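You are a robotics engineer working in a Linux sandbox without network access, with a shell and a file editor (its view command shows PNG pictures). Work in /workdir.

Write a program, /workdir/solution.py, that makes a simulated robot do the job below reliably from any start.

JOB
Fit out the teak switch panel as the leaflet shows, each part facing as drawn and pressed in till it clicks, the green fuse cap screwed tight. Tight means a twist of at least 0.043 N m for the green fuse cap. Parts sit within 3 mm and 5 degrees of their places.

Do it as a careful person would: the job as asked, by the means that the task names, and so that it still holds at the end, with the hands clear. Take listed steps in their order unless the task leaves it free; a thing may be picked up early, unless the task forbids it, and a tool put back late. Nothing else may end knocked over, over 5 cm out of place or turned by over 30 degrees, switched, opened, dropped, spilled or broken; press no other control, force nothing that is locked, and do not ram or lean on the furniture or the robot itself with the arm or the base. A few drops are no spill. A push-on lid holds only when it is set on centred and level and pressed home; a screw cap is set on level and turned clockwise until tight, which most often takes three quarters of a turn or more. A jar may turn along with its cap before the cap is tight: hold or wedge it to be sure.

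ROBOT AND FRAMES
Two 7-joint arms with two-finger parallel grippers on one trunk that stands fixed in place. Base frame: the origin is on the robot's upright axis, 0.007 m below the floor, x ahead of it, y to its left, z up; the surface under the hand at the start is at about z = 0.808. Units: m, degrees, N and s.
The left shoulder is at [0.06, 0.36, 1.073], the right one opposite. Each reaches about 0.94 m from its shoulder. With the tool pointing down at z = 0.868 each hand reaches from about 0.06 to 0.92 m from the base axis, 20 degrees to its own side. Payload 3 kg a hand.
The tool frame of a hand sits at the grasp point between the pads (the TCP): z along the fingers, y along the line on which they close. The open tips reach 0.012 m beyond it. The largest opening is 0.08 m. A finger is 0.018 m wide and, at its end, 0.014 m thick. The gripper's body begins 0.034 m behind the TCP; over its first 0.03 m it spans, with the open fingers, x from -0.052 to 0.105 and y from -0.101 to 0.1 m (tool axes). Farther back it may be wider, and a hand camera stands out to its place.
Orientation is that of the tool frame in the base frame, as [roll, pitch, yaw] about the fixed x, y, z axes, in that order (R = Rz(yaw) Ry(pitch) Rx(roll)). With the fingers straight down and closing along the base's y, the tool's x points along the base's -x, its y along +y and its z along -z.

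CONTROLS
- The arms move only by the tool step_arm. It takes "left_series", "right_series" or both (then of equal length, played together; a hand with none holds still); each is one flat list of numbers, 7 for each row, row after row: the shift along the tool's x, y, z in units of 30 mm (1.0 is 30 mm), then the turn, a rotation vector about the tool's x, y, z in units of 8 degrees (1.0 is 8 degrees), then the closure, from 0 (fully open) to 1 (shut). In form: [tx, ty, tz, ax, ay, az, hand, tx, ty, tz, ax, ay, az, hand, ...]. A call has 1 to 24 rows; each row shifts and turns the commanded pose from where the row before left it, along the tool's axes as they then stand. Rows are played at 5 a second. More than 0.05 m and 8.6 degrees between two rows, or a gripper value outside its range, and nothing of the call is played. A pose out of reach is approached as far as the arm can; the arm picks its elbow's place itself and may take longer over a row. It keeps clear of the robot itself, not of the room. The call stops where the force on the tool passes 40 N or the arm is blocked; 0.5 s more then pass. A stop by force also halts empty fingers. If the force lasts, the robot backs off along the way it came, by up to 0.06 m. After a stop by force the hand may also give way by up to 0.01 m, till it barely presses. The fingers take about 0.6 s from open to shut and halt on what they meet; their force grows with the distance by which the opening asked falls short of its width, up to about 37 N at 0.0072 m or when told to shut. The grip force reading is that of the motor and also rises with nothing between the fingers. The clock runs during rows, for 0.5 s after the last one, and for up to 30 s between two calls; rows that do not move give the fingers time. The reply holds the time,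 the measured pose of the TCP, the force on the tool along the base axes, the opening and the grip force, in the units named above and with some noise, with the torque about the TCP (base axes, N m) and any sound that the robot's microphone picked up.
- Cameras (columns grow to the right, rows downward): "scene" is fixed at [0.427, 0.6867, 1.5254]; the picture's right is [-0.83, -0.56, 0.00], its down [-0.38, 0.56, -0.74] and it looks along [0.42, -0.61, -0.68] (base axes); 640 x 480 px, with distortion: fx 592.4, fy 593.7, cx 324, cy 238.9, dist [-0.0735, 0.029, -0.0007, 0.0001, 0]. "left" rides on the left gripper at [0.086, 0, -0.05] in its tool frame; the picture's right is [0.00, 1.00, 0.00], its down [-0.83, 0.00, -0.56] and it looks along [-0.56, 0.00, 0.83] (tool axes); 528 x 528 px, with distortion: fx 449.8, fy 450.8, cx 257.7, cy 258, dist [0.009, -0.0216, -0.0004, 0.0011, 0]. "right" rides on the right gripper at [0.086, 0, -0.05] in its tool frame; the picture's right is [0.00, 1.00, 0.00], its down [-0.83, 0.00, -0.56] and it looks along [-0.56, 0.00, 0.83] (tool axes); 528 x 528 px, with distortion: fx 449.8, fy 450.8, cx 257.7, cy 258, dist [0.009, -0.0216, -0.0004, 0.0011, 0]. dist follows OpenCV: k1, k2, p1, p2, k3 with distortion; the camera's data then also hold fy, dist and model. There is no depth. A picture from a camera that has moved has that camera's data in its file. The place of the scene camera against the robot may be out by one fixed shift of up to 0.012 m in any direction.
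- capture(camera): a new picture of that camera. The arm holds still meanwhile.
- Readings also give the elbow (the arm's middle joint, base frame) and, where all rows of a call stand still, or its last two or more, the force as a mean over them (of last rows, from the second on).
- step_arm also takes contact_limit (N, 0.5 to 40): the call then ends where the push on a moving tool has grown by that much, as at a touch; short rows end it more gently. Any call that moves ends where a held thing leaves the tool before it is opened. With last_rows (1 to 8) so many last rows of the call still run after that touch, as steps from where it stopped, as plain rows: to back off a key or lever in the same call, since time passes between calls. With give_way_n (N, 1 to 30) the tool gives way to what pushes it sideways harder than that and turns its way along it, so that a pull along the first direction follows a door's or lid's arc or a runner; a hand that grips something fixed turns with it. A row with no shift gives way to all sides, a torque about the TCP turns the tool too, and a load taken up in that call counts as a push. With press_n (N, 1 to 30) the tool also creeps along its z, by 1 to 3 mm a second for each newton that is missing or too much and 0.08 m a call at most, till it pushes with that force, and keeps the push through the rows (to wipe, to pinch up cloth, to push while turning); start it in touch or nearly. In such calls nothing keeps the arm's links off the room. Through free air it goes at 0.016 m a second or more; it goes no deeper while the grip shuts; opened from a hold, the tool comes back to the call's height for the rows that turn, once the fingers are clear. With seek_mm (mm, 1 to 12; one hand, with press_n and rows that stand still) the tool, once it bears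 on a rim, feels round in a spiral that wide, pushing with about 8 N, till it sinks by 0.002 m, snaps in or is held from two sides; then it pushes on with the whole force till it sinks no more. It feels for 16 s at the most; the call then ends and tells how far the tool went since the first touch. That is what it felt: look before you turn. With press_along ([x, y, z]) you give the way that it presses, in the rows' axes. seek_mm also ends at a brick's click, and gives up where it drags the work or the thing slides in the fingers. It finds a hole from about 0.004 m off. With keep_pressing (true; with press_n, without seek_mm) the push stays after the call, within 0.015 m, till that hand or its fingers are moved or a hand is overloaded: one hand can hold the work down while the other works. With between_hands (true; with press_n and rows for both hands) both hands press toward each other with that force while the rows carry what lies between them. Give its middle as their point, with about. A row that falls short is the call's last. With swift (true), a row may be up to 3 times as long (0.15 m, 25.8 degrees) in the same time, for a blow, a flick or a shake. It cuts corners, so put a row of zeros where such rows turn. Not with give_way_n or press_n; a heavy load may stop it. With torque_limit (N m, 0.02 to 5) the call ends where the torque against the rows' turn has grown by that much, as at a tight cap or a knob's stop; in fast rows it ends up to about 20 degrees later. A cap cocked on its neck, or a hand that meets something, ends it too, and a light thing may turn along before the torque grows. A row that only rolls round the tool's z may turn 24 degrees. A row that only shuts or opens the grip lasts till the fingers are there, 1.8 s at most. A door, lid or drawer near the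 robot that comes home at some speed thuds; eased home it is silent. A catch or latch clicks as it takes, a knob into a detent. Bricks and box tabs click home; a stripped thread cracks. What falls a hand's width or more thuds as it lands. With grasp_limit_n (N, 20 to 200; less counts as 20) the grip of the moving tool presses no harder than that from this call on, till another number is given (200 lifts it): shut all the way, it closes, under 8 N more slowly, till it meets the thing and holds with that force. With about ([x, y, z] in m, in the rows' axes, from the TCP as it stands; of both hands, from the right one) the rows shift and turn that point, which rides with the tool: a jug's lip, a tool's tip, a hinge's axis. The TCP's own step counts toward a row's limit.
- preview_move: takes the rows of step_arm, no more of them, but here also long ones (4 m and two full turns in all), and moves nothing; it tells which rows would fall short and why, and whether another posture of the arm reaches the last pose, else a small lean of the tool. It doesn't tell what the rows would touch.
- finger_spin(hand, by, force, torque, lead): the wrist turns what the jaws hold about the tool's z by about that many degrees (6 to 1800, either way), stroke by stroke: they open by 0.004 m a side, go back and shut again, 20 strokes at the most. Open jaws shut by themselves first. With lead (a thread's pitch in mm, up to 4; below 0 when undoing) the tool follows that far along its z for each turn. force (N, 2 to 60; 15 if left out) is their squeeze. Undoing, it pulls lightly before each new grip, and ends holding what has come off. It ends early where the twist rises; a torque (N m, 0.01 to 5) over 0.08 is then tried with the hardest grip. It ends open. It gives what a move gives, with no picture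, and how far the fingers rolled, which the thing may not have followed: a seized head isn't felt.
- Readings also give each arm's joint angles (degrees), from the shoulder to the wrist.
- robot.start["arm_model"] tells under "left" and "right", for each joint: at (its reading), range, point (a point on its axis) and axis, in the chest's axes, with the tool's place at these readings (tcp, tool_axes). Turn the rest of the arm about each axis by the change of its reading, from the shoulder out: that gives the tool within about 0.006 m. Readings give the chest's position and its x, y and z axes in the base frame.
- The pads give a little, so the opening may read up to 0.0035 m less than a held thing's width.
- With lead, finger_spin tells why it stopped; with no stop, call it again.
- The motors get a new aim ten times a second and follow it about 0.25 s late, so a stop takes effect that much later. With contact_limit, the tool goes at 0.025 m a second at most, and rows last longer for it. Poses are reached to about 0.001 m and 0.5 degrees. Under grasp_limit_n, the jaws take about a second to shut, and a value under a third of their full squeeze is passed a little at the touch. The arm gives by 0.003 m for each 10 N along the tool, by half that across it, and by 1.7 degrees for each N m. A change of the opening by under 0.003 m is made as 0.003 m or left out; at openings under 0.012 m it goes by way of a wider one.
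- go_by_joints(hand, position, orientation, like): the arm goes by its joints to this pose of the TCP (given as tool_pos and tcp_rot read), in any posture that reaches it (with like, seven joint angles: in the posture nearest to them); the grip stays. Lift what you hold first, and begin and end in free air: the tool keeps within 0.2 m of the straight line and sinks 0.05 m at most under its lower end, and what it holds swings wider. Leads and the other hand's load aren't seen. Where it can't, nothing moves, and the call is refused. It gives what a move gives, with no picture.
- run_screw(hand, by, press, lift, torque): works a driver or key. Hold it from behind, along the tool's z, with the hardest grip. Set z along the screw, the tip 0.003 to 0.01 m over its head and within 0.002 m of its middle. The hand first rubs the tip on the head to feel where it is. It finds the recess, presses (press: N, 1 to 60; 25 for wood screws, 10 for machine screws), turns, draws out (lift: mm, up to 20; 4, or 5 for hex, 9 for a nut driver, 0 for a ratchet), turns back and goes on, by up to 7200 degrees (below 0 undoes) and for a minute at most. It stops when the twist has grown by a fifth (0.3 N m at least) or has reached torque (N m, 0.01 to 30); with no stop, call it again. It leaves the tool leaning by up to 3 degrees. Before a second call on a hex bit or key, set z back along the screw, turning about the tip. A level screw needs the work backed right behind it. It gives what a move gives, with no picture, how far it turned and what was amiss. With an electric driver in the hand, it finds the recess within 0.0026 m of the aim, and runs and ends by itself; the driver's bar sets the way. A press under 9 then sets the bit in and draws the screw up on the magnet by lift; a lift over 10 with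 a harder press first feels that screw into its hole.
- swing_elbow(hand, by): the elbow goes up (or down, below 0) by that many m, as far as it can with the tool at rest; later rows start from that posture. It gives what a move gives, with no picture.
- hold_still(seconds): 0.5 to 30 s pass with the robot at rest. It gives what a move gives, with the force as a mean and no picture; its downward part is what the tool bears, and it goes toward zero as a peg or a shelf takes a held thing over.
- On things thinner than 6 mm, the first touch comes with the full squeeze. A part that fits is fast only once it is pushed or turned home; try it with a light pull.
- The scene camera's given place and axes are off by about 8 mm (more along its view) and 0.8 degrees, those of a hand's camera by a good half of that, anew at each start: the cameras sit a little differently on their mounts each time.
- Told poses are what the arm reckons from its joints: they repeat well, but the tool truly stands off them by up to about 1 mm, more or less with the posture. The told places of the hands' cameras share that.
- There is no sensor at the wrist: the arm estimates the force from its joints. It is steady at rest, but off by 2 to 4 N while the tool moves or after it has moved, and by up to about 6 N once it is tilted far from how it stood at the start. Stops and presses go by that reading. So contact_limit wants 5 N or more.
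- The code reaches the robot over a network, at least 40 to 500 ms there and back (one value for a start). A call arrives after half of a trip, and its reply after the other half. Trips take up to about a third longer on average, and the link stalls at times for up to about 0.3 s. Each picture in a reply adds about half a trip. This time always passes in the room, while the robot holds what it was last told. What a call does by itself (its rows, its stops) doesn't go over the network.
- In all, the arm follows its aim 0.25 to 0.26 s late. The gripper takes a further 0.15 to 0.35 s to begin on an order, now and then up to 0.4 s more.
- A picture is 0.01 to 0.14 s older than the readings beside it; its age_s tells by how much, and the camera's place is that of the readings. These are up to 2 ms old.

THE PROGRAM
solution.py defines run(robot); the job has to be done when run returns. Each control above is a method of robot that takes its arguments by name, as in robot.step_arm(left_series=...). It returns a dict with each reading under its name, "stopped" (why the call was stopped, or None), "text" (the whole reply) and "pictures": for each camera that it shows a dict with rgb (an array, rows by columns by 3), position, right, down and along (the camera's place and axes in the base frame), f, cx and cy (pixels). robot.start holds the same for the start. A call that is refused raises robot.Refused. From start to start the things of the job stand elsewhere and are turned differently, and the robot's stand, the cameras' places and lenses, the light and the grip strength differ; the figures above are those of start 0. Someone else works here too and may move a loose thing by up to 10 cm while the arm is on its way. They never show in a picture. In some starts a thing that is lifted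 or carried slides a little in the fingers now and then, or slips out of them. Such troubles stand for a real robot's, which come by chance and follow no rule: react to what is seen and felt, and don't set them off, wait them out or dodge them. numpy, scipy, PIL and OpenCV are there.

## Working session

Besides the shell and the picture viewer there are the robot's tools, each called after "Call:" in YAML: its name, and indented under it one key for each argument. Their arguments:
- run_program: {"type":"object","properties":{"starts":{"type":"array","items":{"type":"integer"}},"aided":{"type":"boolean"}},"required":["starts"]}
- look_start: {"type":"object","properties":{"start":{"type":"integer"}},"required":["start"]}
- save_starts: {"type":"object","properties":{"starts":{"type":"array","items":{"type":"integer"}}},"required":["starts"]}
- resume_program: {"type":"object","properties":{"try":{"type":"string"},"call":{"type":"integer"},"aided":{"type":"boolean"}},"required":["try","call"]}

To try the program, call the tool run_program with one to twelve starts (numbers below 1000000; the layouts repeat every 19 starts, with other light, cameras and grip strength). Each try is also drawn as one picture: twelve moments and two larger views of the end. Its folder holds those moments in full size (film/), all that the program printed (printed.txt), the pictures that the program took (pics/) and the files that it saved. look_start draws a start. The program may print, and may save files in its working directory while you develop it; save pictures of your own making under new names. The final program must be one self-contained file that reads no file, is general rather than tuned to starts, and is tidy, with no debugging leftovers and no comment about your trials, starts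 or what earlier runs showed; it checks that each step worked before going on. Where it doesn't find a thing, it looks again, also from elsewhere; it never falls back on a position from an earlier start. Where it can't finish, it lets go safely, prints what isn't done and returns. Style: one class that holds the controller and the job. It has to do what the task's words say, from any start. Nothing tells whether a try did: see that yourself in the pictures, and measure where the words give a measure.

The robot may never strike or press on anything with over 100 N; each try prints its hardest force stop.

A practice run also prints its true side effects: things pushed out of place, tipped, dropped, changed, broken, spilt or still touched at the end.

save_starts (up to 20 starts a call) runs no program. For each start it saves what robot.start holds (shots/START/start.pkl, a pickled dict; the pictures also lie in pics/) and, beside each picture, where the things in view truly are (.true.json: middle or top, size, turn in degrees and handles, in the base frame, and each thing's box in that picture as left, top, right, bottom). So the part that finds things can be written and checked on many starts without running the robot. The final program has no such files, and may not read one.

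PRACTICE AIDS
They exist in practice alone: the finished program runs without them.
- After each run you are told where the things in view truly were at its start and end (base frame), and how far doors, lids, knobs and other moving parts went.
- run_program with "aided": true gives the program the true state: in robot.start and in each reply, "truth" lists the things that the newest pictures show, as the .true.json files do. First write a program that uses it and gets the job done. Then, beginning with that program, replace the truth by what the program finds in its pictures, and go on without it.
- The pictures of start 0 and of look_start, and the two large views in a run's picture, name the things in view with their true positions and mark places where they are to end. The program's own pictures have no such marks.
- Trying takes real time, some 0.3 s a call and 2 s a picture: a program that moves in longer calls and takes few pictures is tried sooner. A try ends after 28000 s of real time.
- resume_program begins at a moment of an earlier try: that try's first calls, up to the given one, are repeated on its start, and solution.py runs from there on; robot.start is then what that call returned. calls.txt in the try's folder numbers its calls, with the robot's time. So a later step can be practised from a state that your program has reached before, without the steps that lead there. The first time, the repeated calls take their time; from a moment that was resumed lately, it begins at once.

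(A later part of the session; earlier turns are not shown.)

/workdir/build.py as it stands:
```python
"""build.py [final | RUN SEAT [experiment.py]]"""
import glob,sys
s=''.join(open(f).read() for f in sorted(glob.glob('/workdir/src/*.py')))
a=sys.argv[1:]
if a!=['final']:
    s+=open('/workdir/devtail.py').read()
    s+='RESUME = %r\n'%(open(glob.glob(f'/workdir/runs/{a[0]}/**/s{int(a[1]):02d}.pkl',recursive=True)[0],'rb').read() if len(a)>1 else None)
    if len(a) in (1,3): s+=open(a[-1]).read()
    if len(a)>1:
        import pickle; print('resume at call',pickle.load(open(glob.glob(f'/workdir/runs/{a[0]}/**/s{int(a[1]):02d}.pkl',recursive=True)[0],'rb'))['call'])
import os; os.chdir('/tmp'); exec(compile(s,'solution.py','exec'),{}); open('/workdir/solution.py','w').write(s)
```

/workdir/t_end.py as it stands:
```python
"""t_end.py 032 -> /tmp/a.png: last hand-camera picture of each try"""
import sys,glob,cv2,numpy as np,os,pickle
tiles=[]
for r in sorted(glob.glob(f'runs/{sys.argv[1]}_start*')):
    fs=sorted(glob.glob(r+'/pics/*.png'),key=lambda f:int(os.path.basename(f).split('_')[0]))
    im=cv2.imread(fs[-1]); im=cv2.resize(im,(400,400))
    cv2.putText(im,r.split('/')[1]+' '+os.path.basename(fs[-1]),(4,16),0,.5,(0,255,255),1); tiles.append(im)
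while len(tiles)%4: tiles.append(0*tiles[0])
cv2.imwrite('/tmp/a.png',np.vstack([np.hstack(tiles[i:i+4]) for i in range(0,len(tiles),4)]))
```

```bash
cd /workdir && python lint.py; python build.py
```

```text
unused arg _looked m
unused arg _rev r
unused arg _sight m
unused arg _seated r
unused arg _seated m
unused def __getattr__
unused import os
unused field pics
blank? 259 1 # The leaflet: the two rows from left to right, th
blank 530 0     def poses(v):
blank 620 0     def layer(level):
blank 633 0     def plan(paint, level):
blank 2153 0 def log(*a):
blank 2155 0 def _tl(T): return '%.0f%s' % (between(T[:3, 2], -
blank 2156 0 def _mm(J, T): return (apply(inverse(J.table), T[:
blank 2157 0 class _Robot:
blank 2158 0     def __init__(s, r): s.r = r; s.start = s.last 
blank 2159 0     def __getattr__(s, k):
blank 2178 0 def _overlay(view, things, name):
blank 2184 0 def _wrap(name, before=None, after=None):
blank 2186 0     def outer(J, *a, **k):
blank 2200 0 def fit(*a, **k):
blank 2202 0 def _state(J):
blank 2206 0 def _restore(J, st):
blank 2211 0 def _looked(J, v, m, arm):
blank 2215 0 def _fill(J, seat):
blank 2221 0 def _err(p):
blank 2227 0 def _rev(J, r, m, view, part):
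blank 2231 0 def _hold(J, r, m, arm, view, *a):
blank 2236 0 def _sight(J, r, m, view, host, *c):
blank 2240 0 def _seated(J, r, m, view, part, place, *a):
blank 2251 0 def print(*a, **k):
blank 2253 0 def run(robot):
[(25, '# Rigid motions, as 4 x 4 matrices.'), (99, "# Shapes, drawn in millimetres. A part's z points out of the panel and its x to the far si"), (100, '# its origin lies on the face that bears on the seat.'), (206, '# Lightness, redness and blueness of an upward face, as logarithms against the cream of th'), (207, '# cloth, and then the spread of each.'), (259, '# The leaflet: the two rows from left to right, the far row first.'), (343, '# Pictures.'), (795, '# The arms and hands.'), (804, '# How the closing fingers may turn a part and push it aside, and what that costs:'), (805, '# not at all, on the level, or tipping it.'), (911, '# The opening and the height at which fingertips press a part that is not pressed at its h'), (914, "# Where the left hand's camera is aimed on the table, and the tool's yaw and lean; the rig"), (993, "# Reliefs: maps of how high things stand, in the table's frame, one for each of the margin"), (1077, '# Moving.'), (1290, '# Looking.'), (1606, '# Planning.'), (1795, '# Handling parts.'), (2006, '# The job.'), (2149, '# ---------------------------------------------------------------- development only'), (2163, "except s.Refused as e: log('#%d' % _S.calls, k, 'REFUSED', str(e)[:150]); raise"), (2166, "if k == 'preview_move' and 'short' in r['text']: log('#%d' % _S.calls, r['text'][:30], '.."), (2167, "if k in ('swing_elbow', 'go_by_joints'): log('#%d' % _S.calls, k, h[0], np.round(s.last[h "), (2175, "log('#%d' % _S.calls, k if k != 'step_arm' else '', h[0], 'CL' if list(opt) == ['contact_l"), (2193, "if not hasattr(e, 'told'): e.told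 = 1; log('!!', name, '#%d' % _S.calls, e, *(['\\n joints'"), (2216, "log('== seat', len(J.fitted), seat.name, '#%d' % _S.calls, 'cpu %.0f' % time.process_time("), (2219, "_wrap('survey', lambda J: [(p.name, p.pose) for p in J.loose], lambda J, r, m, *a: log('su"), (2220, "_wrap('pick', lambda J, p: log('pick', '#%d' % _S.calls, p.arm.name, p.part.name, _mm(J, p"), (2228, "log('review', '#%d' % _S.calls, part.name, departure(part.pose, m, shift(*m[:3, 3])), 'sup"), (2233, "log('hold' if r else 'SLID', '#%d' % _S.calls, departure(inverse(p.grasp), inverse(m), np."), (2241, "log('seated', '#%d' % _S.calls, departure(part.pose, place, place))"), (2244, "_wrap('steer', None, lambda J, r, m, arm, goal, *a: log('steer', '#%d' % _S.calls, goal[:3"), (2245, "_wrap('put_down', lambda J, arm, place: log('put', '#%d' % _S.calls, _mm(J, place), 'up %."), (2246, "_wrap('insert', lambda J, arm, place, *a: log('insert', '#%d' % _S.calls, _tl(place @ arm."), (2247, "_wrap('press', lambda J, *a: log('press', '#%d' % _S.calls))"), (2269, "RESUME = b'\\x80\\x04\\x95T\\\\\\x00\\x00\\x00\\x00\\x00\\x00}\\x94(\\x8c\\x05panel\\x94\\x8c\\x16numpy._co")]
```

Call:
run_program:
  starts: [80,81,84,86,88,91,92,93,94,95,96,97]

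```text
start 80: the program ran to its end; ended at 2510 s after 1065 calls; force stops 0; side effects: none; picture: runs/045_start80/film.png
truly, at the start (base frame, m): pilot lamp module middle [0.761, -0.244, 0.812], turned -56.0 degrees; fuse holder module middle [0.801, -0.401, 0.812], turned 0.0 degrees; white switch module middle [0.638, 0.115, 0.812], turned 152.0 degrees; white switch module middle [0.747, 0.203, 0.812], turned -99.0 degrees; white switch module middle [0.688, 0.266, 0.812], turned -176.0 degrees; white switch module middle [0.961, 0.292, 0.812], turned 70.0 degrees; fan regulator module middle [0.737, 0.134, 0.823], turned -169.0 degrees; red main switch module middle [0.682, -0.238, 0.82], turned 171.0 degrees; grey blank module middle [0.616, 0.23, 0.812], turned -112.0 degrees; white switch module middle [0.612, -0.392, 0.812], turned -121.0 degrees; socket module middle [0.697, -0.319, 0.818], turned 150.0 degrees; white switch module middle [0.605, -0.311, 0.812], turned 23.0 degrees; blue bell push module middle [0.652, 0.173, 0.819], turned -96.0 degrees; blue cover frame middle [0.91, 0.186, 0.806], turned -8.0 degrees; blue cover frame middle [0.851, -0.331, 0.806], turned -6.0 degrees; green fuse cap middle [0.815, -0.339, 0.81], turned 178.0 degrees
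truly, at the end (base frame, m): pilot lamp module middle [0.767, 0.018, 0.843], turned 84.0 degrees; fuse holder module middle [0.765, -0.005, 0.842], turned 84.0 degrees; white switch module middle [0.675, -0.042, 0.844], turned -96.0 degrees; white switch module middle [0.76, -0.051, 0.844], turned -96.0 degrees; white switch module middle [0.762, -0.028, 0.844], turned -95.0 degrees; white switch module middle [0.668, -0.111, 0.844], turned -96.0 degrees; fan regulator module middle [0.752, -0.131, 0.847], turned -96.0 degrees; red main switch module middle [0.681, 0.015, 0.844], turned -96.0 degrees; grey blank module middle [0.678, -0.019, 0.842], turned 84.0 degrees; white switch module middle [0.755, -0.097, 0.845], turned -96.0 degrees; socket module middle [0.672, -0.077, 0.842], turned -96.0 degrees; white switch module middle [0.757, -0.074, 0.844], turned -96.0 degrees; blue bell push module middle [0.666, -0.134, 0.843], turned -96.0 degrees; blue cover frame middle [0.674, -0.054, 0.852], turned -96.0 degrees; blue cover frame middle [0.759, -0.062, 0.852], turned 84.0 degrees; green fuse cap middle [0.765, -0.005, 0.863], turned -76.0 degrees
!! review #162 the fuse holder is no longer where it was
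All parts have clicked home and the fuse cap is tight.
fitted 18 calls 1065 cpu 510

start 81: the program ran to its end; ended at 2340 s after 1150 calls; force stops 0; side effects: none; picture: runs/045_start81/film.png
truly, at the start (base frame, m): pilot lamp module middle [0.65, -0.172, 0.804], turned 101.0 degrees; fuse holder module middle [0.678, -0.27, 0.809], turned -88.0 degrees; white switch module middle [0.64, 0.288, 0.804], turned 5.0 degrees; white switch module middle [0.712, 0.174, 0.804], turned 80.0 degrees; white switch module middle [0.705, 0.351, 0.804], turned 147.0 degrees; white switch module middle [0.798, 0.182, 0.804], turned -85.0 degrees; fan regulator module middle [0.871, 0.356, 0.814], turned -32.0 degrees; red main switch module middle [0.739, -0.175, 0.811], turned -87.0 degrees; grey blank module middle [0.765, 0.262, 0.804], turned 78.0 degrees; white switch module middle [0.633, -0.22, 0.804], turned 69.0 degrees; socket module middle [0.749, -0.257, 0.809], turned -92.0 degrees; white switch module middle [0.662, -0.333, 0.804], turned 148.0 degrees; blue bell push module middle [0.699, 0.262, 0.811], turned -76.0 degrees; blue cover frame middle [0.915, 0.269, 0.798], turned -1.0 degrees; blue cover frame middle [0.909, -0.251, 0.798], turned -1.0 degrees; green fuse cap middle [0.818, -0.176, 0.802], turned 113.0 degrees
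truly, at the end (base frame, m): pilot lamp module middle [0.794, 0.09, 0.835], turned 89.0 degrees; fuse holder module middle [0.794, 0.067, 0.834], turned -91.0 degrees; white switch module middle [0.708, 0.021, 0.836], turned -91.0 degrees; white switch module middle [0.793, -0.002, 0.835], turned -90.0 degrees; white switch module middle [0.794, 0.021, 0.835], turned -91.0 degrees; white switch module middle [0.793, -0.025, 0.836], turned -91.0 degrees; fan regulator module middle [0.792, -0.06, 0.838], turned -91.0 degrees; red main switch module middle [0.709, 0.079, 0.835], turned -90.0 degrees; grey blank module middle [0.709, 0.044, 0.834], turned -91.0 degrees; white switch module middle [0.793, 0.044, 0.835], turned -91.0 degrees; socket module middle [0.708, -0.013, 0.834], turned -91.0 degrees; white switch module middle [0.708, -0.048, 0.836], turned -91.0 degrees; blue bell push module middle [0.707, -0.071, 0.835], turned -91.0 degrees; blue cover frame middle [0.708, 0.01, 0.844], turned 89.0 degrees; blue cover frame middle [0.793, 0.009, 0.844], turned 89.0 degrees; green fuse cap middle [0.793, 0.067, 0.855], turned -80.0 degrees
!! pick #107 the pilot lamp has left the fingers
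!! pick #354 the switch has left the fingers
!! carry #493 the switch has left the fingers
All parts have clicked home and the fuse cap is tight.
fitted 18 calls 1150 cpu 478

start 84: the program ran to its end; ended at 2642 s after 1134 calls; force stops 0; side effects: none; picture: runs/045_start84/film.png
truly, at the start (base frame, m): pilot lamp module middle [0.636, -0.126, 0.824], turned -76.0 degrees; fuse holder module middle [0.661, -0.192, 0.817], turned 141.0 degrees; white switch module middle [0.751, 0.381, 0.817], turned 32.0 degrees; white switch module middle [0.621, 0.201, 0.817], turned -118.0 degrees; white switch module middle [0.583, 0.408, 0.817], turned 29.0 degrees; white switch module middle [0.59, 0.307, 0.817], turned -44.0 degrees; fan regulator module middle [0.692, 0.278, 0.827], turned -92.0 degrees; red main switch module middle [0.752, -0.141, 0.824], turned -111.0 degrees; grey blank module middle [0.659, 0.375, 0.817], turned 77.0 degrees; white switch module middle [0.849, -0.288, 0.817], turned -4.0 degrees; socket module middle [0.739, -0.212, 0.823], turned -84.0 degrees; white switch module middle [0.661, -0.34, 0.817], turned 2.0 degrees; blue bell push module middle [0.735, 0.209, 0.817], turned 8.0 degrees; blue cover frame middle [0.841, 0.312, 0.811], turned 5.0 degrees; blue cover frame middle [0.885, -0.206, 0.811], turned 5.0 degrees; green fuse cap middle [0.662, -0.276, 0.815], turned -29.0 degrees
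truly, at the end (base frame, m): pilot lamp module middle [0.739, 0.123, 0.848], turned -85.0 degrees; fuse holder module middle [0.741, 0.1, 0.847], turned -86.0 degrees; white switch module middle [0.749, 0.008, 0.849], turned -85.0 degrees; white switch module middle [0.747, 0.031, 0.849], turned -85.0 degrees; white switch module middle [0.745, 0.054, 0.849], turned -85.0 degrees; white switch module middle [0.743, 0.077, 0.849], turned -85.0 degrees; fan regulator module middle [0.752, -0.026, 0.852], turned -85.0 degrees; red main switch module middle [0.655, 0.104, 0.849], turned -85.0 degrees; grey blank module middle [0.658, 0.069, 0.847], turned 95.0 degrees; white switch module middle [0.66, 0.046, 0.849], turned -85.0 degrees; socket module middle [0.663, 0.012, 0.847], turned -85.0 degrees; white switch module middle [0.666, -0.022, 0.849], turned -85.0 degrees; blue bell push module middle [0.668, -0.045, 0.848], turned 96.0 degrees; blue cover frame middle [0.746, 0.042, 0.857], turned -85.0 degrees; blue cover frame middle [0.661, 0.035, 0.857], turned -85.0 degrees; green fuse cap middle [0.74, 0.1, 0.868], turned -62.0 degrees
!! carry #626 the switch has left the fingers
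All parts have clicked home and the fuse cap is tight.
fitted 18 calls 1134 cpu 445

start 86: the program ran to its end; ended at 3576 s after 1717 calls; force stops 0; side effects: sb switch3 on the floor; picture: runs/045_start86/film.png
truly, at the start (base frame, m): pilot lamp module middle [0.723, -0.15, 0.814], turned -126.0 degrees; fuse holder module middle [0.674, -0.279, 0.814], turned -31.0 degrees; white switch module middle [0.735, 0.197, 0.814], turned -88.0 degrees; white switch module middle [0.896, 0.366, 0.814], turned -39.0 degrees; white switch module middle [0.652, 0.368, 0.814], turned -135.0 degrees; white switch module middle [0.8, 0.365, 0.814], turned 5.0 degrees; fan regulator module middle [0.684, 0.276, 0.824], turned -175.0 degrees; red main switch module middle [0.799, -0.172, 0.821], turned -126.0 degrees; grey blank module middle [0.787, 0.287, 0.814], turned -172.0 degrees; white switch module middle [0.657, -0.204, 0.821], turned -100.0 degrees; socket module middle [0.748, -0.24, 0.819], turned -95.0 degrees; white switch module middle [0.842, -0.345, 0.814], turned -3.0 degrees; blue bell push module middle [0.834, 0.185, 0.814], turned -79.0 degrees; blue cover frame middle [0.928, 0.278, 0.808], turned -1.0 degrees; blue cover frame middle [0.899, -0.255, 0.808], turned -3.0 degrees; green fuse cap middle [0.649, -0.347, 0.812], turned 162.0 degrees
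truly, at the end (base frame, m): blue bell push module middle [0.833, 0.164, 0.814], turned -80.0 degrees; blue cover frame middle [0.927, 0.217, 0.808], turned 2.0 degrees; scorched batten holder middle [0.534, -0.57, 0.919], turned -3.0 degrees; jar lid middle [0.579, -0.872, 0.995], turned -3.0 degrees; parts jar middle [0.579, -0.872, 0.948], turned -3.0 degrees; insulating tape middle [0.834, -0.574, 0.925], turned -3.0 degrees; insulating tape middle [0.834, -0.574, 0.907], turned -3.0 degrees; insulating tape middle [0.83, -0.654, 0.907], turned -3.0 degrees
!! carry #369 the bell push is no longer where it was
!! carry #627 the switch has left the fingers
!! bring #821 no switch is in sight
!! bring #905 no switch is in sight
!! bring #988 no switch is in sight
!! rake #1076 the switch cannot be taken hold of
!! rake #1160 the switch cannot be taken hold of
!! rake #1203 the switch cannot be taken hold of
!! rake #1289 the switch cannot be taken hold of
!! bring #1372 no switch is in sight
!! bring #1457 no switch is in sight
!! bring #1543 no switch is in sight
!! bring #1628 no switch is in sight
!! bring #1713 no switch is in sight
!! fill #1713 the switch could not be fitted
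Stopping: the switch could not be fitted. Left to fit: switch, bell push, cover frame, cover frame, socket guard, knob, fuse cap.
fitted 11 calls 1717 cpu 1415

start 88: the program ran to its end; ended at 1848 s after 906 calls; force stops 0; side effects: none; picture: runs/045_start88/film.png
truly, at the start (base frame, m): pilot lamp module middle [0.601, -0.366, 0.801], turned -58.0 degrees; fuse holder module middle [0.781, -0.246, 0.801], turned 78.0 degrees; white switch module middle [0.614, 0.144, 0.801], turned -10.0 degrees; white switch module middle [0.662, 0.271, 0.801], turned 120.0 degrees; white switch module middle [0.785, 0.097, 0.801], turned 96.0 degrees; white switch module middle [0.732, 0.251, 0.809], turned -125.0 degrees; fan regulator module middle [0.683, 0.111, 0.812], turned 148.0 degrees; red main switch module middle [0.683, -0.228, 0.809], turned -93.0 degrees; grey blank module middle [0.74, 0.201, 0.807], turned -92.0 degrees; white switch module middle [0.613, -0.252, 0.809], turned -117.0 degrees; socket module middle [0.869, -0.417, 0.807], turned -166.0 degrees; white switch module middle [0.703, -0.332, 0.801], turned 52.0 degrees; blue bell push module middle [0.65, 0.209, 0.808], turned -82.0 degrees; blue cover frame middle [0.906, 0.203, 0.795], turned 0.0 degrees; blue cover frame middle [0.857, -0.334, 0.795], turned -5.0 degrees; green fuse cap middle [0.829, -0.32, 0.799], turned -34.0 degrees
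truly, at the end (base frame, m): pilot lamp module middle [0.767, 0.015, 0.833], turned 85.0 degrees; fuse holder module middle [0.765, -0.008, 0.832], turned -95.0 degrees; white switch module middle [0.677, -0.047, 0.834], turned -95.0 degrees; white switch module middle [0.758, -0.1, 0.833], turned -95.0 degrees; white switch module middle [0.672, -0.116, 0.833], turned -95.0 degrees; white switch module middle [0.762, -0.054, 0.833], turned -95.0 degrees; fan regulator module middle [0.755, -0.134, 0.836], turned -95.0 degrees; red main switch module middle [0.682, 0.01, 0.833], turned -95.0 degrees; grey blank module middle [0.679, -0.024, 0.831], turned -95.0 degrees; white switch module middle [0.763, -0.031, 0.834], turned -95.0 degrees; socket module middle [0.674, -0.081, 0.831], turned -95.0 degrees; white switch module middle [0.76, -0.077, 0.834], turned -95.0 degrees; blue bell push module middle [0.67, -0.139, 0.833], turned -95.0 degrees; blue cover frame middle [0.676, -0.059, 0.842], turned -95.0 degrees; blue cover frame middle [0.761, -0.066, 0.842], turned 85.0 degrees; green fuse cap middle [0.765, -0.008, 0.852], turned -152.0 degrees
All parts have clicked home and the fuse cap is tight.
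fitted 18 calls 906 cpu 300

start 91: the program ran to its end; ended at 2243 s after 1006 calls; force stops 0; side effects: none; picture: runs/045_start91/film.png
truly, at the start (base frame, m): pilot lamp module middle [0.613, -0.18, 0.818], turned -70.0 degrees; fuse holder module middle [0.921, -0.357, 0.818], turned -50.0 degrees; white switch module middle [0.689, 0.186, 0.826], turned -119.0 degrees; white switch module middle [0.601, 0.227, 0.818], turned 49.0 degrees; white switch module middle [0.932, 0.314, 0.818], turned 47.0 degrees; white switch module middle [0.783, 0.325, 0.818], turned -160.0 degrees; fan regulator module middle [0.762, 0.167, 0.829], turned -15.0 degrees; red main switch module middle [0.762, -0.198, 0.826], turned -52.0 degrees; grey blank module middle [0.855, 0.333, 0.818], turned -4.0 degrees; white switch module middle [0.624, -0.278, 0.818], turned -130.0 degrees; socket module middle [0.696, -0.28, 0.824], turned -82.0 degrees; white switch module middle [0.57, -0.354, 0.818], turned -163.0 degrees; blue bell push module middle [0.713, 0.269, 0.818], turned 28.0 degrees; blue cover frame middle [0.88, 0.239, 0.812], turned -2.0 degrees; blue cover frame middle [0.864, -0.281, 0.812], turned -2.0 degrees; green fuse cap middle [0.807, -0.366, 0.816], turned -27.0 degrees
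truly, at the end (base frame, m): pilot lamp module middle [0.756, 0.06, 0.849], turned 88.0 degrees; fuse holder module middle [0.755, 0.038, 0.849], turned -92.0 degrees; white switch module middle [0.755, 0.014, 0.85], turned -92.0 degrees; white switch module middle [0.754, -0.008, 0.85], turned -92.0 degrees; white switch module middle [0.667, -0.075, 0.85], turned -92.0 degrees; white switch module middle [0.753, -0.031, 0.851], turned -92.0 degrees; fan regulator module middle [0.751, -0.089, 0.853], turned -92.0 degrees; red main switch module middle [0.67, 0.051, 0.85], turned -92.0 degrees; grey blank module middle [0.67, 0.017, 0.849], turned 88.0 degrees; white switch module middle [0.752, -0.054, 0.851], turned -92.0 degrees; socket module middle [0.668, -0.041, 0.848], turned -92.0 degrees; white switch module middle [0.669, -0.006, 0.851], turned -92.0 degrees; blue bell push module middle [0.666, -0.098, 0.85], turned 88.0 degrees; blue cover frame middle [0.668, -0.018, 0.859], turned 89.0 degrees; blue cover frame middle [0.753, -0.02, 0.859], turned 88.0 degrees; green fuse cap middle [0.754, 0.038, 0.869], turned -46.0 degrees
All parts have clicked home and the fuse cap is tight.
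fitted 18 calls 1006 cpu 462

start 92: the program ran to its end; ended at 2001 s after 972 calls; force stops 0; side effects: none; picture: runs/045_start92/film.png
truly, at the start (base frame, m): pilot lamp module middle [0.848, -0.355, 0.802], turned -22.0 degrees; fuse holder module middle [0.665, -0.292, 0.808], turned -116.0 degrees; white switch module middle [0.914, 0.33, 0.802], turned 54.0 degrees; white switch module middle [0.817, 0.337, 0.802], turned 72.0 degrees; white switch module middle [0.622, 0.306, 0.802], turned 110.0 degrees; white switch module middle [0.752, 0.176, 0.81], turned -111.0 degrees; fan regulator module middle [0.638, 0.164, 0.813], turned -128.0 degrees; red main switch module middle [0.744, -0.19, 0.81], turned -100.0 degrees; grey blank module middle [0.712, 0.242, 0.802], turned 113.0 degrees; white switch module middle [0.584, -0.361, 0.801], turned -178.0 degrees; socket module middle [0.633, -0.219, 0.808], turned -88.0 degrees; white switch module middle [0.649, -0.359, 0.81], turned -90.0 degrees; blue bell push module middle [0.643, 0.24, 0.802], turned -20.0 degrees; blue cover frame middle [0.88, 0.24, 0.796], turned -1.0 degrees; blue cover frame middle [0.873, -0.28, 0.796], turned -1.0 degrees; green fuse cap middle [0.904, -0.348, 0.8], turned 128.0 degrees
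truly, at the end (base frame, m): pilot lamp module middle [0.757, 0.061, 0.834], turned -91.0 degrees; fuse holder module middle [0.757, 0.038, 0.833], turned 89.0 degrees; white switch module middle [0.671, -0.007, 0.834], turned -91.0 degrees; white switch module middle [0.756, -0.031, 0.834], turned -91.0 degrees; white switch module middle [0.755, -0.054, 0.834], turned -90.0 degrees; white switch module middle [0.756, -0.008, 0.834], turned -90.0 degrees; fan regulator module middle [0.755, -0.089, 0.837], turned -91.0 degrees; red main switch module middle [0.672, 0.05, 0.834], turned -91.0 degrees; grey blank module middle [0.672, 0.016, 0.832], turned 89.0 degrees; white switch module middle [0.67, -0.076, 0.834], turned -91.0 degrees; socket module middle [0.671, -0.042, 0.832], turned -91.0 degrees; white switch module middle [0.757, 0.015, 0.834], turned -91.0 degrees; blue bell push module middle [0.671, -0.099, 0.834], turned -91.0 degrees; blue cover frame middle [0.671, -0.019, 0.842], turned 90.0 degrees; blue cover frame middle [0.756, -0.02, 0.842], turned 89.0 degrees; green fuse cap middle [0.756, 0.038, 0.853], turned -59.0 degrees
!! carry #617 the switch does not go to its place in this grip
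All parts have clicked home and the fuse cap is tight.
fitted 18 calls 972 cpu 372

start 93: the program ran to its end; ended at 1857 s after 938 calls; force stops 0; side effects: none; picture: runs/045_start93/film.png
truly, at the start (base frame, m): pilot lamp module middle [0.593, -0.132, 0.81], turned 44.0 degrees; fuse holder module middle [0.579, 0.023, 0.81], turned -173.0 degrees; white switch module middle [0.668, 0.221, 0.818], turned -111.0 degrees; white switch module middle [0.639, 0.282, 0.81], turned 79.0 degrees; white switch module middle [0.817, 0.221, 0.81], turned -57.0 degrees; white switch module middle [0.748, 0.38, 0.81], turned 85.0 degrees; fan regulator module middle [0.737, 0.223, 0.821], turned -98.0 degrees; red main switch module middle [0.733, -0.127, 0.818], turned 15.0 degrees; grey blank module middle [0.872, 0.403, 0.81], turned 58.0 degrees; white switch module middle [0.632, -0.211, 0.81], turned 116.0 degrees; socket module middle [0.661, -0.146, 0.816], turned 81.0 degrees; white switch module middle [0.577, -0.311, 0.81], turned 80.0 degrees; blue bell push module middle [0.725, 0.293, 0.81], turned -15.0 degrees; blue cover frame middle [0.896, 0.293, 0.804], turned -6.0 degrees; blue cover frame middle [0.825, -0.229, 0.804], turned -2.0 degrees; green fuse cap middle [0.633, -0.315, 0.808], turned 180.0 degrees
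truly, at the end (base frame, m): pilot lamp module middle [0.758, 0.124, 0.841], turned -95.0 degrees; fuse holder module middle [0.756, 0.101, 0.841], turned 85.0 degrees; white switch module middle [0.753, 0.078, 0.843], turned -95.0 degrees; white switch module middle [0.747, 0.009, 0.843], turned -95.0 degrees; white switch module middle [0.667, 0.063, 0.842], turned -95.0 degrees; white switch module middle [0.749, 0.032, 0.842], turned -95.0 degrees; fan regulator module middle [0.744, -0.025, 0.845], turned -95.0 degrees; red main switch module middle [0.672, 0.12, 0.842], turned -96.0 degrees; grey blank module middle [0.669, 0.086, 0.84], turned -96.0 degrees; white switch module middle [0.751, 0.055, 0.842], turned -95.0 degrees; socket module middle [0.663, 0.029, 0.84], turned -95.0 degrees; white switch module middle [0.661, -0.006, 0.842], turned -95.0 degrees; blue bell push module middle [0.658, -0.029, 0.842], turned -96.0 degrees; blue cover frame middle [0.666, 0.052, 0.851], turned 85.0 degrees; blue cover frame middle [0.75, 0.044, 0.851], turned 85.0 degrees; green fuse cap middle [0.755, 0.1, 0.861], turned -60.0 degrees
All parts have clicked home and the fuse cap is tight.
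fitted 18 calls 938 cpu 370

start 94: the program ran to its end; ended at 1948 s after 992 calls; force stops 0; side effects: none; picture: runs/045_start94/film.png
truly, at the start (base frame, m): pilot lamp module middle [0.668, -0.167, 0.813], turned -96.0 degrees; fuse holder module middle [0.666, -0.291, 0.812], turned -92.0 degrees; white switch module middle [0.753, 0.265, 0.806], turned 73.0 degrees; white switch module middle [0.654, 0.217, 0.806], turned 64.0 degrees; white switch module middle [0.675, 0.362, 0.806], turned 177.0 degrees; white switch module middle [0.725, 0.172, 0.806], turned 140.0 degrees; fan regulator module middle [0.821, 0.168, 0.817], turned 2.0 degrees; red main switch module middle [0.772, -0.175, 0.814], turned -110.0 degrees; grey blank module middle [0.895, 0.355, 0.806], turned 74.0 degrees; white switch module middle [0.689, -0.233, 0.806], turned -158.0 degrees; socket module middle [0.754, -0.258, 0.812], turned -94.0 degrees; white switch module middle [0.627, -0.233, 0.806], turned 61.0 degrees; blue bell push module middle [0.629, 0.291, 0.806], turned -165.0 degrees; blue cover frame middle [0.908, 0.278, 0.801], turned 0.0 degrees; blue cover frame middle [0.898, -0.26, 0.801], turned -1.0 degrees; green fuse cap middle [0.906, -0.323, 0.805], turned -95.0 degrees
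truly, at the end (base frame, m): pilot lamp module middle [0.784, 0.08, 0.837], turned -91.0 degrees; fuse holder module middle [0.783, 0.057, 0.836], turned 89.0 degrees; white switch module middle [0.782, -0.035, 0.838], turned -91.0 degrees; white switch module middle [0.783, 0.011, 0.838], turned -91.0 degrees; white switch module middle [0.782, -0.012, 0.838], turned -91.0 degrees; white switch module middle [0.697, -0.056, 0.838], turned -91.0 degrees; fan regulator module middle [0.781, -0.069, 0.841], turned -91.0 degrees; red main switch module middle [0.698, 0.07, 0.838], turned -91.0 degrees; grey blank module middle [0.698, 0.036, 0.837], turned 89.0 degrees; white switch module middle [0.697, 0.013, 0.838], turned -91.0 degrees; socket module middle [0.697, -0.022, 0.836], turned -91.0 degrees; white switch module middle [0.783, 0.034, 0.838], turned -91.0 degrees; blue bell push module middle [0.696, -0.079, 0.838], turned 90.0 degrees; blue cover frame middle [0.697, 0.001, 0.847], turned 89.0 degrees; blue cover frame middle [0.782, 0.0, 0.847], turned 89.0 degrees; green fuse cap middle [0.783, 0.057, 0.857], turned -59.0 degrees
All parts have clicked home and the fuse cap is tight.
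fitted 18 calls 992 cpu 319

start 95: the program ran to its end; ended at 2105 s after 1088 calls; force stops 0; side effects: none; picture: runs/045_start95/film.png
truly, at the start (base frame, m): pilot lamp module middle [0.673, -0.128, 0.809], turned -103.0 degrees; fuse holder module middle [0.652, -0.207, 0.803], turned 139.0 degrees; white switch module middle [0.654, 0.212, 0.81], turned -101.0 degrees; white switch module middle [0.653, 0.279, 0.803], turned 36.0 degrees; white switch module middle [0.741, 0.376, 0.803], turned 94.0 degrees; white switch module middle [0.723, 0.327, 0.803], turned 51.0 degrees; fan regulator module middle [0.772, 0.205, 0.813], turned -85.0 degrees; red main switch module middle [0.756, -0.182, 0.81], turned -104.0 degrees; grey blank module middle [0.78, 0.274, 0.803], turned 179.0 degrees; white switch module middle [0.885, -0.3, 0.803], turned 124.0 degrees; socket module middle [0.825, -0.153, 0.808], turned 85.0 degrees; white switch module middle [0.669, -0.287, 0.803], turned 55.0 degrees; blue bell push module middle [0.912, 0.377, 0.803], turned -152.0 degrees; blue cover frame middle [0.91, 0.297, 0.797], turned 0.0 degrees; blue cover frame middle [0.909, -0.223, 0.797], turned 0.0 degrees; green fuse cap middle [0.976, -0.286, 0.801], turned -110.0 degrees
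truly, at the end (base frame, m): pilot lamp module middle [0.791, 0.116, 0.833], turned -90.0 degrees; fuse holder module middle [0.791, 0.093, 0.833], turned 90.0 degrees; white switch module middle [0.791, 0.07, 0.834], turned -90.0 degrees; white switch module middle [0.791, 0.047, 0.834], turned -90.0 degrees; white switch module middle [0.791, 0.001, 0.834], turned -90.0 degrees; white switch module middle [0.79, 0.024, 0.835], turned -90.0 degrees; fan regulator module middle [0.79, -0.033, 0.837], turned -90.0 degrees; red main switch module middle [0.705, 0.105, 0.834], turned -90.0 degrees; grey blank module middle [0.706, 0.07, 0.833], turned -90.0 degrees; white switch module middle [0.705, -0.022, 0.835], turned -90.0 degrees; socket module middle [0.705, 0.013, 0.832], turned -90.0 degrees; white switch module middle [0.705, 0.047, 0.834], turned -90.0 degrees; blue bell push module middle [0.706, -0.045, 0.834], turned 90.0 degrees; blue cover frame middle [0.705, 0.036, 0.843], turned 90.0 degrees; blue cover frame middle [0.79, 0.036, 0.843], turned 90.0 degrees; green fuse cap middle [0.79, 0.093, 0.853], turned -172.0 degrees
All parts have clicked home and the fuse cap is tight.
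fitted 18 calls 1088 cpu 356

start 96: the program ran to its end; ended at 2170 s after 1053 calls; force stops 0; side effects: none; picture: runs/045_start96/film.png
truly, at the start (base frame, m): pilot lamp module middle [0.747, -0.145, 0.811], turned 178.0 degrees; fuse holder module middle [0.632, -0.356, 0.81], turned 84.0 degrees; white switch module middle [0.595, 0.315, 0.811], turned -6.0 degrees; white switch module middle [0.823, 0.405, 0.811], turned -86.0 degrees; white switch module middle [0.893, 0.381, 0.811], turned 99.0 degrees; white switch module middle [0.753, 0.372, 0.811], turned 68.0 degrees; fan regulator module middle [0.677, 0.253, 0.821], turned -54.0 degrees; red main switch module middle [0.638, -0.288, 0.818], turned 139.0 degrees; grey blank module middle [0.754, 0.192, 0.81], turned -2.0 degrees; white switch module middle [0.614, -0.226, 0.811], turned -86.0 degrees; socket module middle [0.727, -0.21, 0.816], turned 94.0 degrees; white switch module middle [0.609, -0.173, 0.811], turned 129.0 degrees; blue bell push module middle [0.681, 0.369, 0.811], turned -82.0 degrees; blue cover frame middle [0.859, 0.29, 0.805], turned 2.0 degrees; blue cover frame middle [0.88, -0.23, 0.805], turned 2.0 degrees; green fuse cap middle [0.676, -0.153, 0.809], turned -72.0 degrees
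truly, at the end (base frame, m): pilot lamp module middle [0.748, 0.104, 0.841], turned -88.0 degrees; fuse holder module middle [0.748, 0.081, 0.841], turned -87.0 degrees; white switch module middle [0.749, 0.058, 0.842], turned -88.0 degrees; white switch module middle [0.751, 0.012, 0.842], turned -88.0 degrees; white switch module middle [0.668, -0.037, 0.843], turned -88.0 degrees; white switch module middle [0.75, 0.035, 0.843], turned -88.0 degrees; fan regulator module middle [0.753, -0.045, 0.845], turned -88.0 degrees; red main switch module middle [0.663, 0.089, 0.842], turned -87.0 degrees; grey blank module middle [0.665, 0.055, 0.84], turned -87.0 degrees; white switch module middle [0.665, 0.032, 0.843], turned -88.0 degrees; socket module middle [0.667, -0.003, 0.84], turned -88.0 degrees; white switch module middle [0.752, -0.011, 0.843], turned -88.0 degrees; blue bell push module middle [0.669, -0.06, 0.842], turned 93.0 degrees; blue cover frame middle [0.751, 0.024, 0.851], turned -88.0 degrees; blue cover frame middle [0.666, 0.02, 0.851], turned 92.0 degrees; green fuse cap middle [0.748, 0.081, 0.861], turned -93.0 degrees
!! pick #818 the cover frame has left the fingers
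All parts have clicked home and the fuse cap is tight.
fitted 18 calls 1053 cpu 406

start 97: the program ran to its end; ended at 2009 s after 1017 calls; force stops 0; side effects: none; picture: runs/045_start97/film.png
truly, at the start (base frame, m): pilot lamp module middle [0.803, -0.385, 0.816], turned -47.0 degrees; fuse holder module middle [0.609, -0.35, 0.816], turned 18.0 degrees; white switch module middle [0.598, 0.146, 0.816], turned 64.0 degrees; white switch module middle [0.8, 0.139, 0.816], turned 20.0 degrees; white switch module middle [0.595, 0.206, 0.816], turned -109.0 degrees; white switch module middle [0.735, 0.16, 0.816], turned -176.0 degrees; fan regulator module middle [0.729, 0.227, 0.826], turned -9.0 degrees; red main switch module middle [0.876, -0.389, 0.823], turned -153.0 degrees; grey blank module middle [0.83, 0.32, 0.816], turned -52.0 degrees; white switch module middle [0.677, -0.191, 0.823], turned -121.0 degrees; socket module middle [0.704, -0.266, 0.821], turned -110.0 degrees; white switch module middle [0.564, -0.205, 0.815], turned -178.0 degrees; blue bell push module middle [0.661, 0.165, 0.816], turned 80.0 degrees; blue cover frame middle [0.877, 0.238, 0.81], turned -6.0 degrees; blue cover frame middle [0.85, -0.298, 0.81], turned -3.0 degrees; green fuse cap middle [0.857, -0.286, 0.814], turned -172.0 degrees
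truly, at the end (base frame, m): pilot lamp module middle [0.75, 0.047, 0.847], turned -93.0 degrees; fuse holder module middle [0.749, 0.024, 0.846], turned 87.0 degrees; white switch module middle [0.744, -0.068, 0.848], turned -93.0 degrees; white switch module middle [0.661, -0.017, 0.848], turned -93.0 degrees; white switch module middle [0.745, -0.045, 0.847], turned -93.0 degrees; white switch module middle [0.658, -0.086, 0.848], turned -93.0 degrees; fan regulator module middle [0.742, -0.102, 0.85], turned -93.0 degrees; red main switch module middle [0.665, 0.04, 0.847], turned -93.0 degrees; grey blank module middle [0.663, 0.006, 0.846], turned -93.0 degrees; white switch module middle [0.748, 0.001, 0.848], turned -93.0 degrees; socket module middle [0.66, -0.052, 0.845], turned -93.0 degrees; white switch module middle [0.747, -0.022, 0.848], turned -93.0 degrees; blue bell push module middle [0.657, -0.109, 0.847], turned -93.0 degrees; blue cover frame middle [0.661, -0.029, 0.856], turned -93.0 degrees; blue cover frame middle [0.746, -0.033, 0.856], turned 87.0 degrees; green fuse cap middle [0.749, 0.025, 0.867], turned -83.0 degrees
All parts have clicked home and the fuse cap is tight.
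fitted 18 calls 1017 cpu 362
```

```bash
cd /workdir && ls && grep -B6 '!! carry #627' runs/045_start86/log.txt | cut -c1-260; grep -n '!!' runs/045_start86/log.txt | cut -c1-200 | head -20
```

```text
ba.py
base.py
build.py
cal.pkl
cal3.pkl
cal3z.pkl
col.pkl
dev.py
devtail.py
ed.py
exp1.py
exp2.py
exp3.py
exp4.py
final_a.py
found.pkl
found2.pkl
holds.pkl
lint.py
meas.py
mont.py
mount3.pkl
pics
refined.pkl
runs
shots
show.py
solution.py
src
src_034
start0
sur
t_cal.py
t_cap.py
t_clear.py
t_col.py
t_crop.py
t_det.py
t_end.py
t_far.py
t_fit.py
t_flip.py
t_furn.py
t_hold.py
t_hold2.py
t_hunt.py
t_insp.py
t_map.py
t_miss.py
t_noroute.py
t_ov.py
t_pics.py
t_plan.py
t_rev.py
t_risk.py
t_route.py
t_scatter.py
t_sight.py
t_slide.py
t_square.py
t_stats.py
t_stem.py
t_stem0.py
t_stuck.py
t_tone.py
t_view.py
t_why.py
t_x.py
tones.npy
v
why.sh
x_again.py
x_drag.py
x_drop.py
x_first.py
x_peek.py
x_screw.py
x_see.py
x_short.py
x_touch.py
   review #618 switch [-0.2 -0.7 -0.4 -0.4 -0.2 -0.9] sup 0.67 col 0.93 
   #621  l CL [661.1 375.  826. ] F [ 0.4 -0.8  4.5] op 53.8 
   #622  l G20 17N [661.1 375.  826.1] F [ 0.3 -0.8  4.5] op 44.6 
   #623  l G200 41N [661.1 375.  826.1] F [ 0.4 -0.7  4.5] op 44.2 
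   hold #625 [-0.1  0.3 -0.1 -0.3  0.   0.2] sup 0.64 op 44.2 
   #627  l  [732.4 221.9 895.4] F [ 0.2 -2.8  2.5] op 31.2 stopped in row 17 (left hand): the held thing left the tool; the commanded pose is now the measured one
  !! carry #627 the switch has left the fingers
165:  !! carry #369 the bell push is no longer where it was
281:  !! carry #627 the switch has left the fingers
345: !! bring #821 no switch is in sight
347: !! bring #905 no switch is in sight
351: !! bring #988 no switch is in sight
360:  !! rake #1076 the switch cannot be taken hold of
365:  !! rake #1160 the switch cannot be taken hold of
368:  !! rake #1203 the switch cannot be taken hold of
371:  !! rake #1289 the switch cannot be taken hold of
375: !! bring #1372 no switch is in sight
380: !! bring #1457 no switch is in sight
386: !! bring #1543 no switch is in sight
390: !! bring #1628 no switch is in sight
396: !! bring #1713 no switch is in sight
397:!! fill #1713 the switch could not be fitted
```

```bash
cd /workdir && python t_end.py 045 && cat build.py && cat lint.py
```

```text
"""build.py [final | RUN SEAT [experiment.py]]"""
import glob,sys
s=''.join(open(f).read() for f in sorted(glob.glob('/workdir/src/*.py')))
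a=sys.argv[1:]
if a!=['final']:
    s+=open('/workdir/devtail.py').read()
    s+='RESUME = %r\n'%(open(glob.glob(f'/workdir/runs/{a[0]}/**/s{int(a[1]):02d}.pkl',recursive=True)[0],'rb').read() if len(a)>1 else None)
    if len(a) in (1,3): s+=open(a[-1]).read()
    if len(a)>1:
        import pickle; print('resume at call',pickle.load(open(glob.glob(f'/workdir/runs/{a[0]}/**/s{int(a[1]):02d}.pkl',recursive=True)[0],'rb'))['call'])
import os; os.chdir('/tmp'); exec(compile(s,'solution.py','exec'),{}); open('/workdir/solution.py','w').write(s)
import ast,re,collections
s=open('solution.py').read(); t=ast.parse(s)
words=collections.Counter(re.findall(r'\w+',s))
for n in ast.walk(t):
    if isinstance(n,ast.FunctionDef):
        if words[n.name]<2 and n.name not in('run','__init__'): print('unused def',n.name)
        names=collections.Counter(x.id for x in ast.walk(n) if isinstance(x,ast.Name) and isinstance(x.ctx,ast.Load))
        for a in n.args.args:
            if not names[a.arg] and a.arg!='self': print('unused arg',n.name,a.arg)
        for x in ast.walk(n):
            if isinstance(x,ast.Name) and isinstance(x.ctx,ast.Store) and not names[x.id] and x.id!='_': print('unused var',n.name,x.id)
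        # defaults never passed
        pos=[a.arg for a in n.args.args if a.arg!='self']; nd=len(n.args.defaults)
        calls=[c for c in ast.walk(t) if isinstance(c,ast.Call) and getattr(c.func,'id',getattr(c.func,'attr',None))==n.name]
        for i in range(len(pos)-nd,len(pos)):
            if not any(len(c.args)>i or any(isinstance(a,ast.Starred) for a in c.args) or any(k.arg==pos[i] for k in c.keywords) for c in calls): print('default never passed',n.name,pos[i])
loads=collections.Counter(x.id for x in ast.walk(t) if isinstance(x,ast.Name) and isinstance(x.ctx,ast.Load))
for n in t.body:
    if isinstance(n,ast.Assign):
        for x in ast.walk(n.targets[0]):
            if isinstance(x,ast.Name) and not loads[x.id]: print('unused const',x.id)
    if isinstance(n,(ast.Import,ast.ImportFrom)):
        for a in n.names:
            if not loads[a.asname or a.name]: print('unused import',a.name)
attrs={x.attr for x in ast.walk(t) if isinstance(x,ast.Attribute) and isinstance(x.ctx,ast.Load)}
for c in ast.walk(t):
    if isinstance(c,ast.Call) and getattr(c.func,'id','')=='Record':
        for k in c.keywords:
            if k.arg and k.arg not in attrs: print('unused field',k.arg)
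L=s.split('\n')
for i,l in enumerate(L):
    b=0
    while l and i-b-1>=0 and not L[i-b-1]: b+=1
    if b>2 or (l.startswith(' ') and b>1): print('blank',i+1,b,l[:50])
    if re.match(r'def |class |@',l) and b!=2 and not L[i-b-1].startswith(('#','@')): print('blank',i+1,b,l[:50])
    if re.match(r'[A-Z#]',l) and b==1 and L[i-2].startswith('    ') and not L[i-2].startswith(' '*9): print('blank?',i+1,b,l[:50])
    if re.match(r'    (def |#)',l) and b!=1: print('blank',i+1,b,l[:50])
print([ (i+1,l.strip()[:90]) for i,l in enumerate(L) if '#' in l])
```

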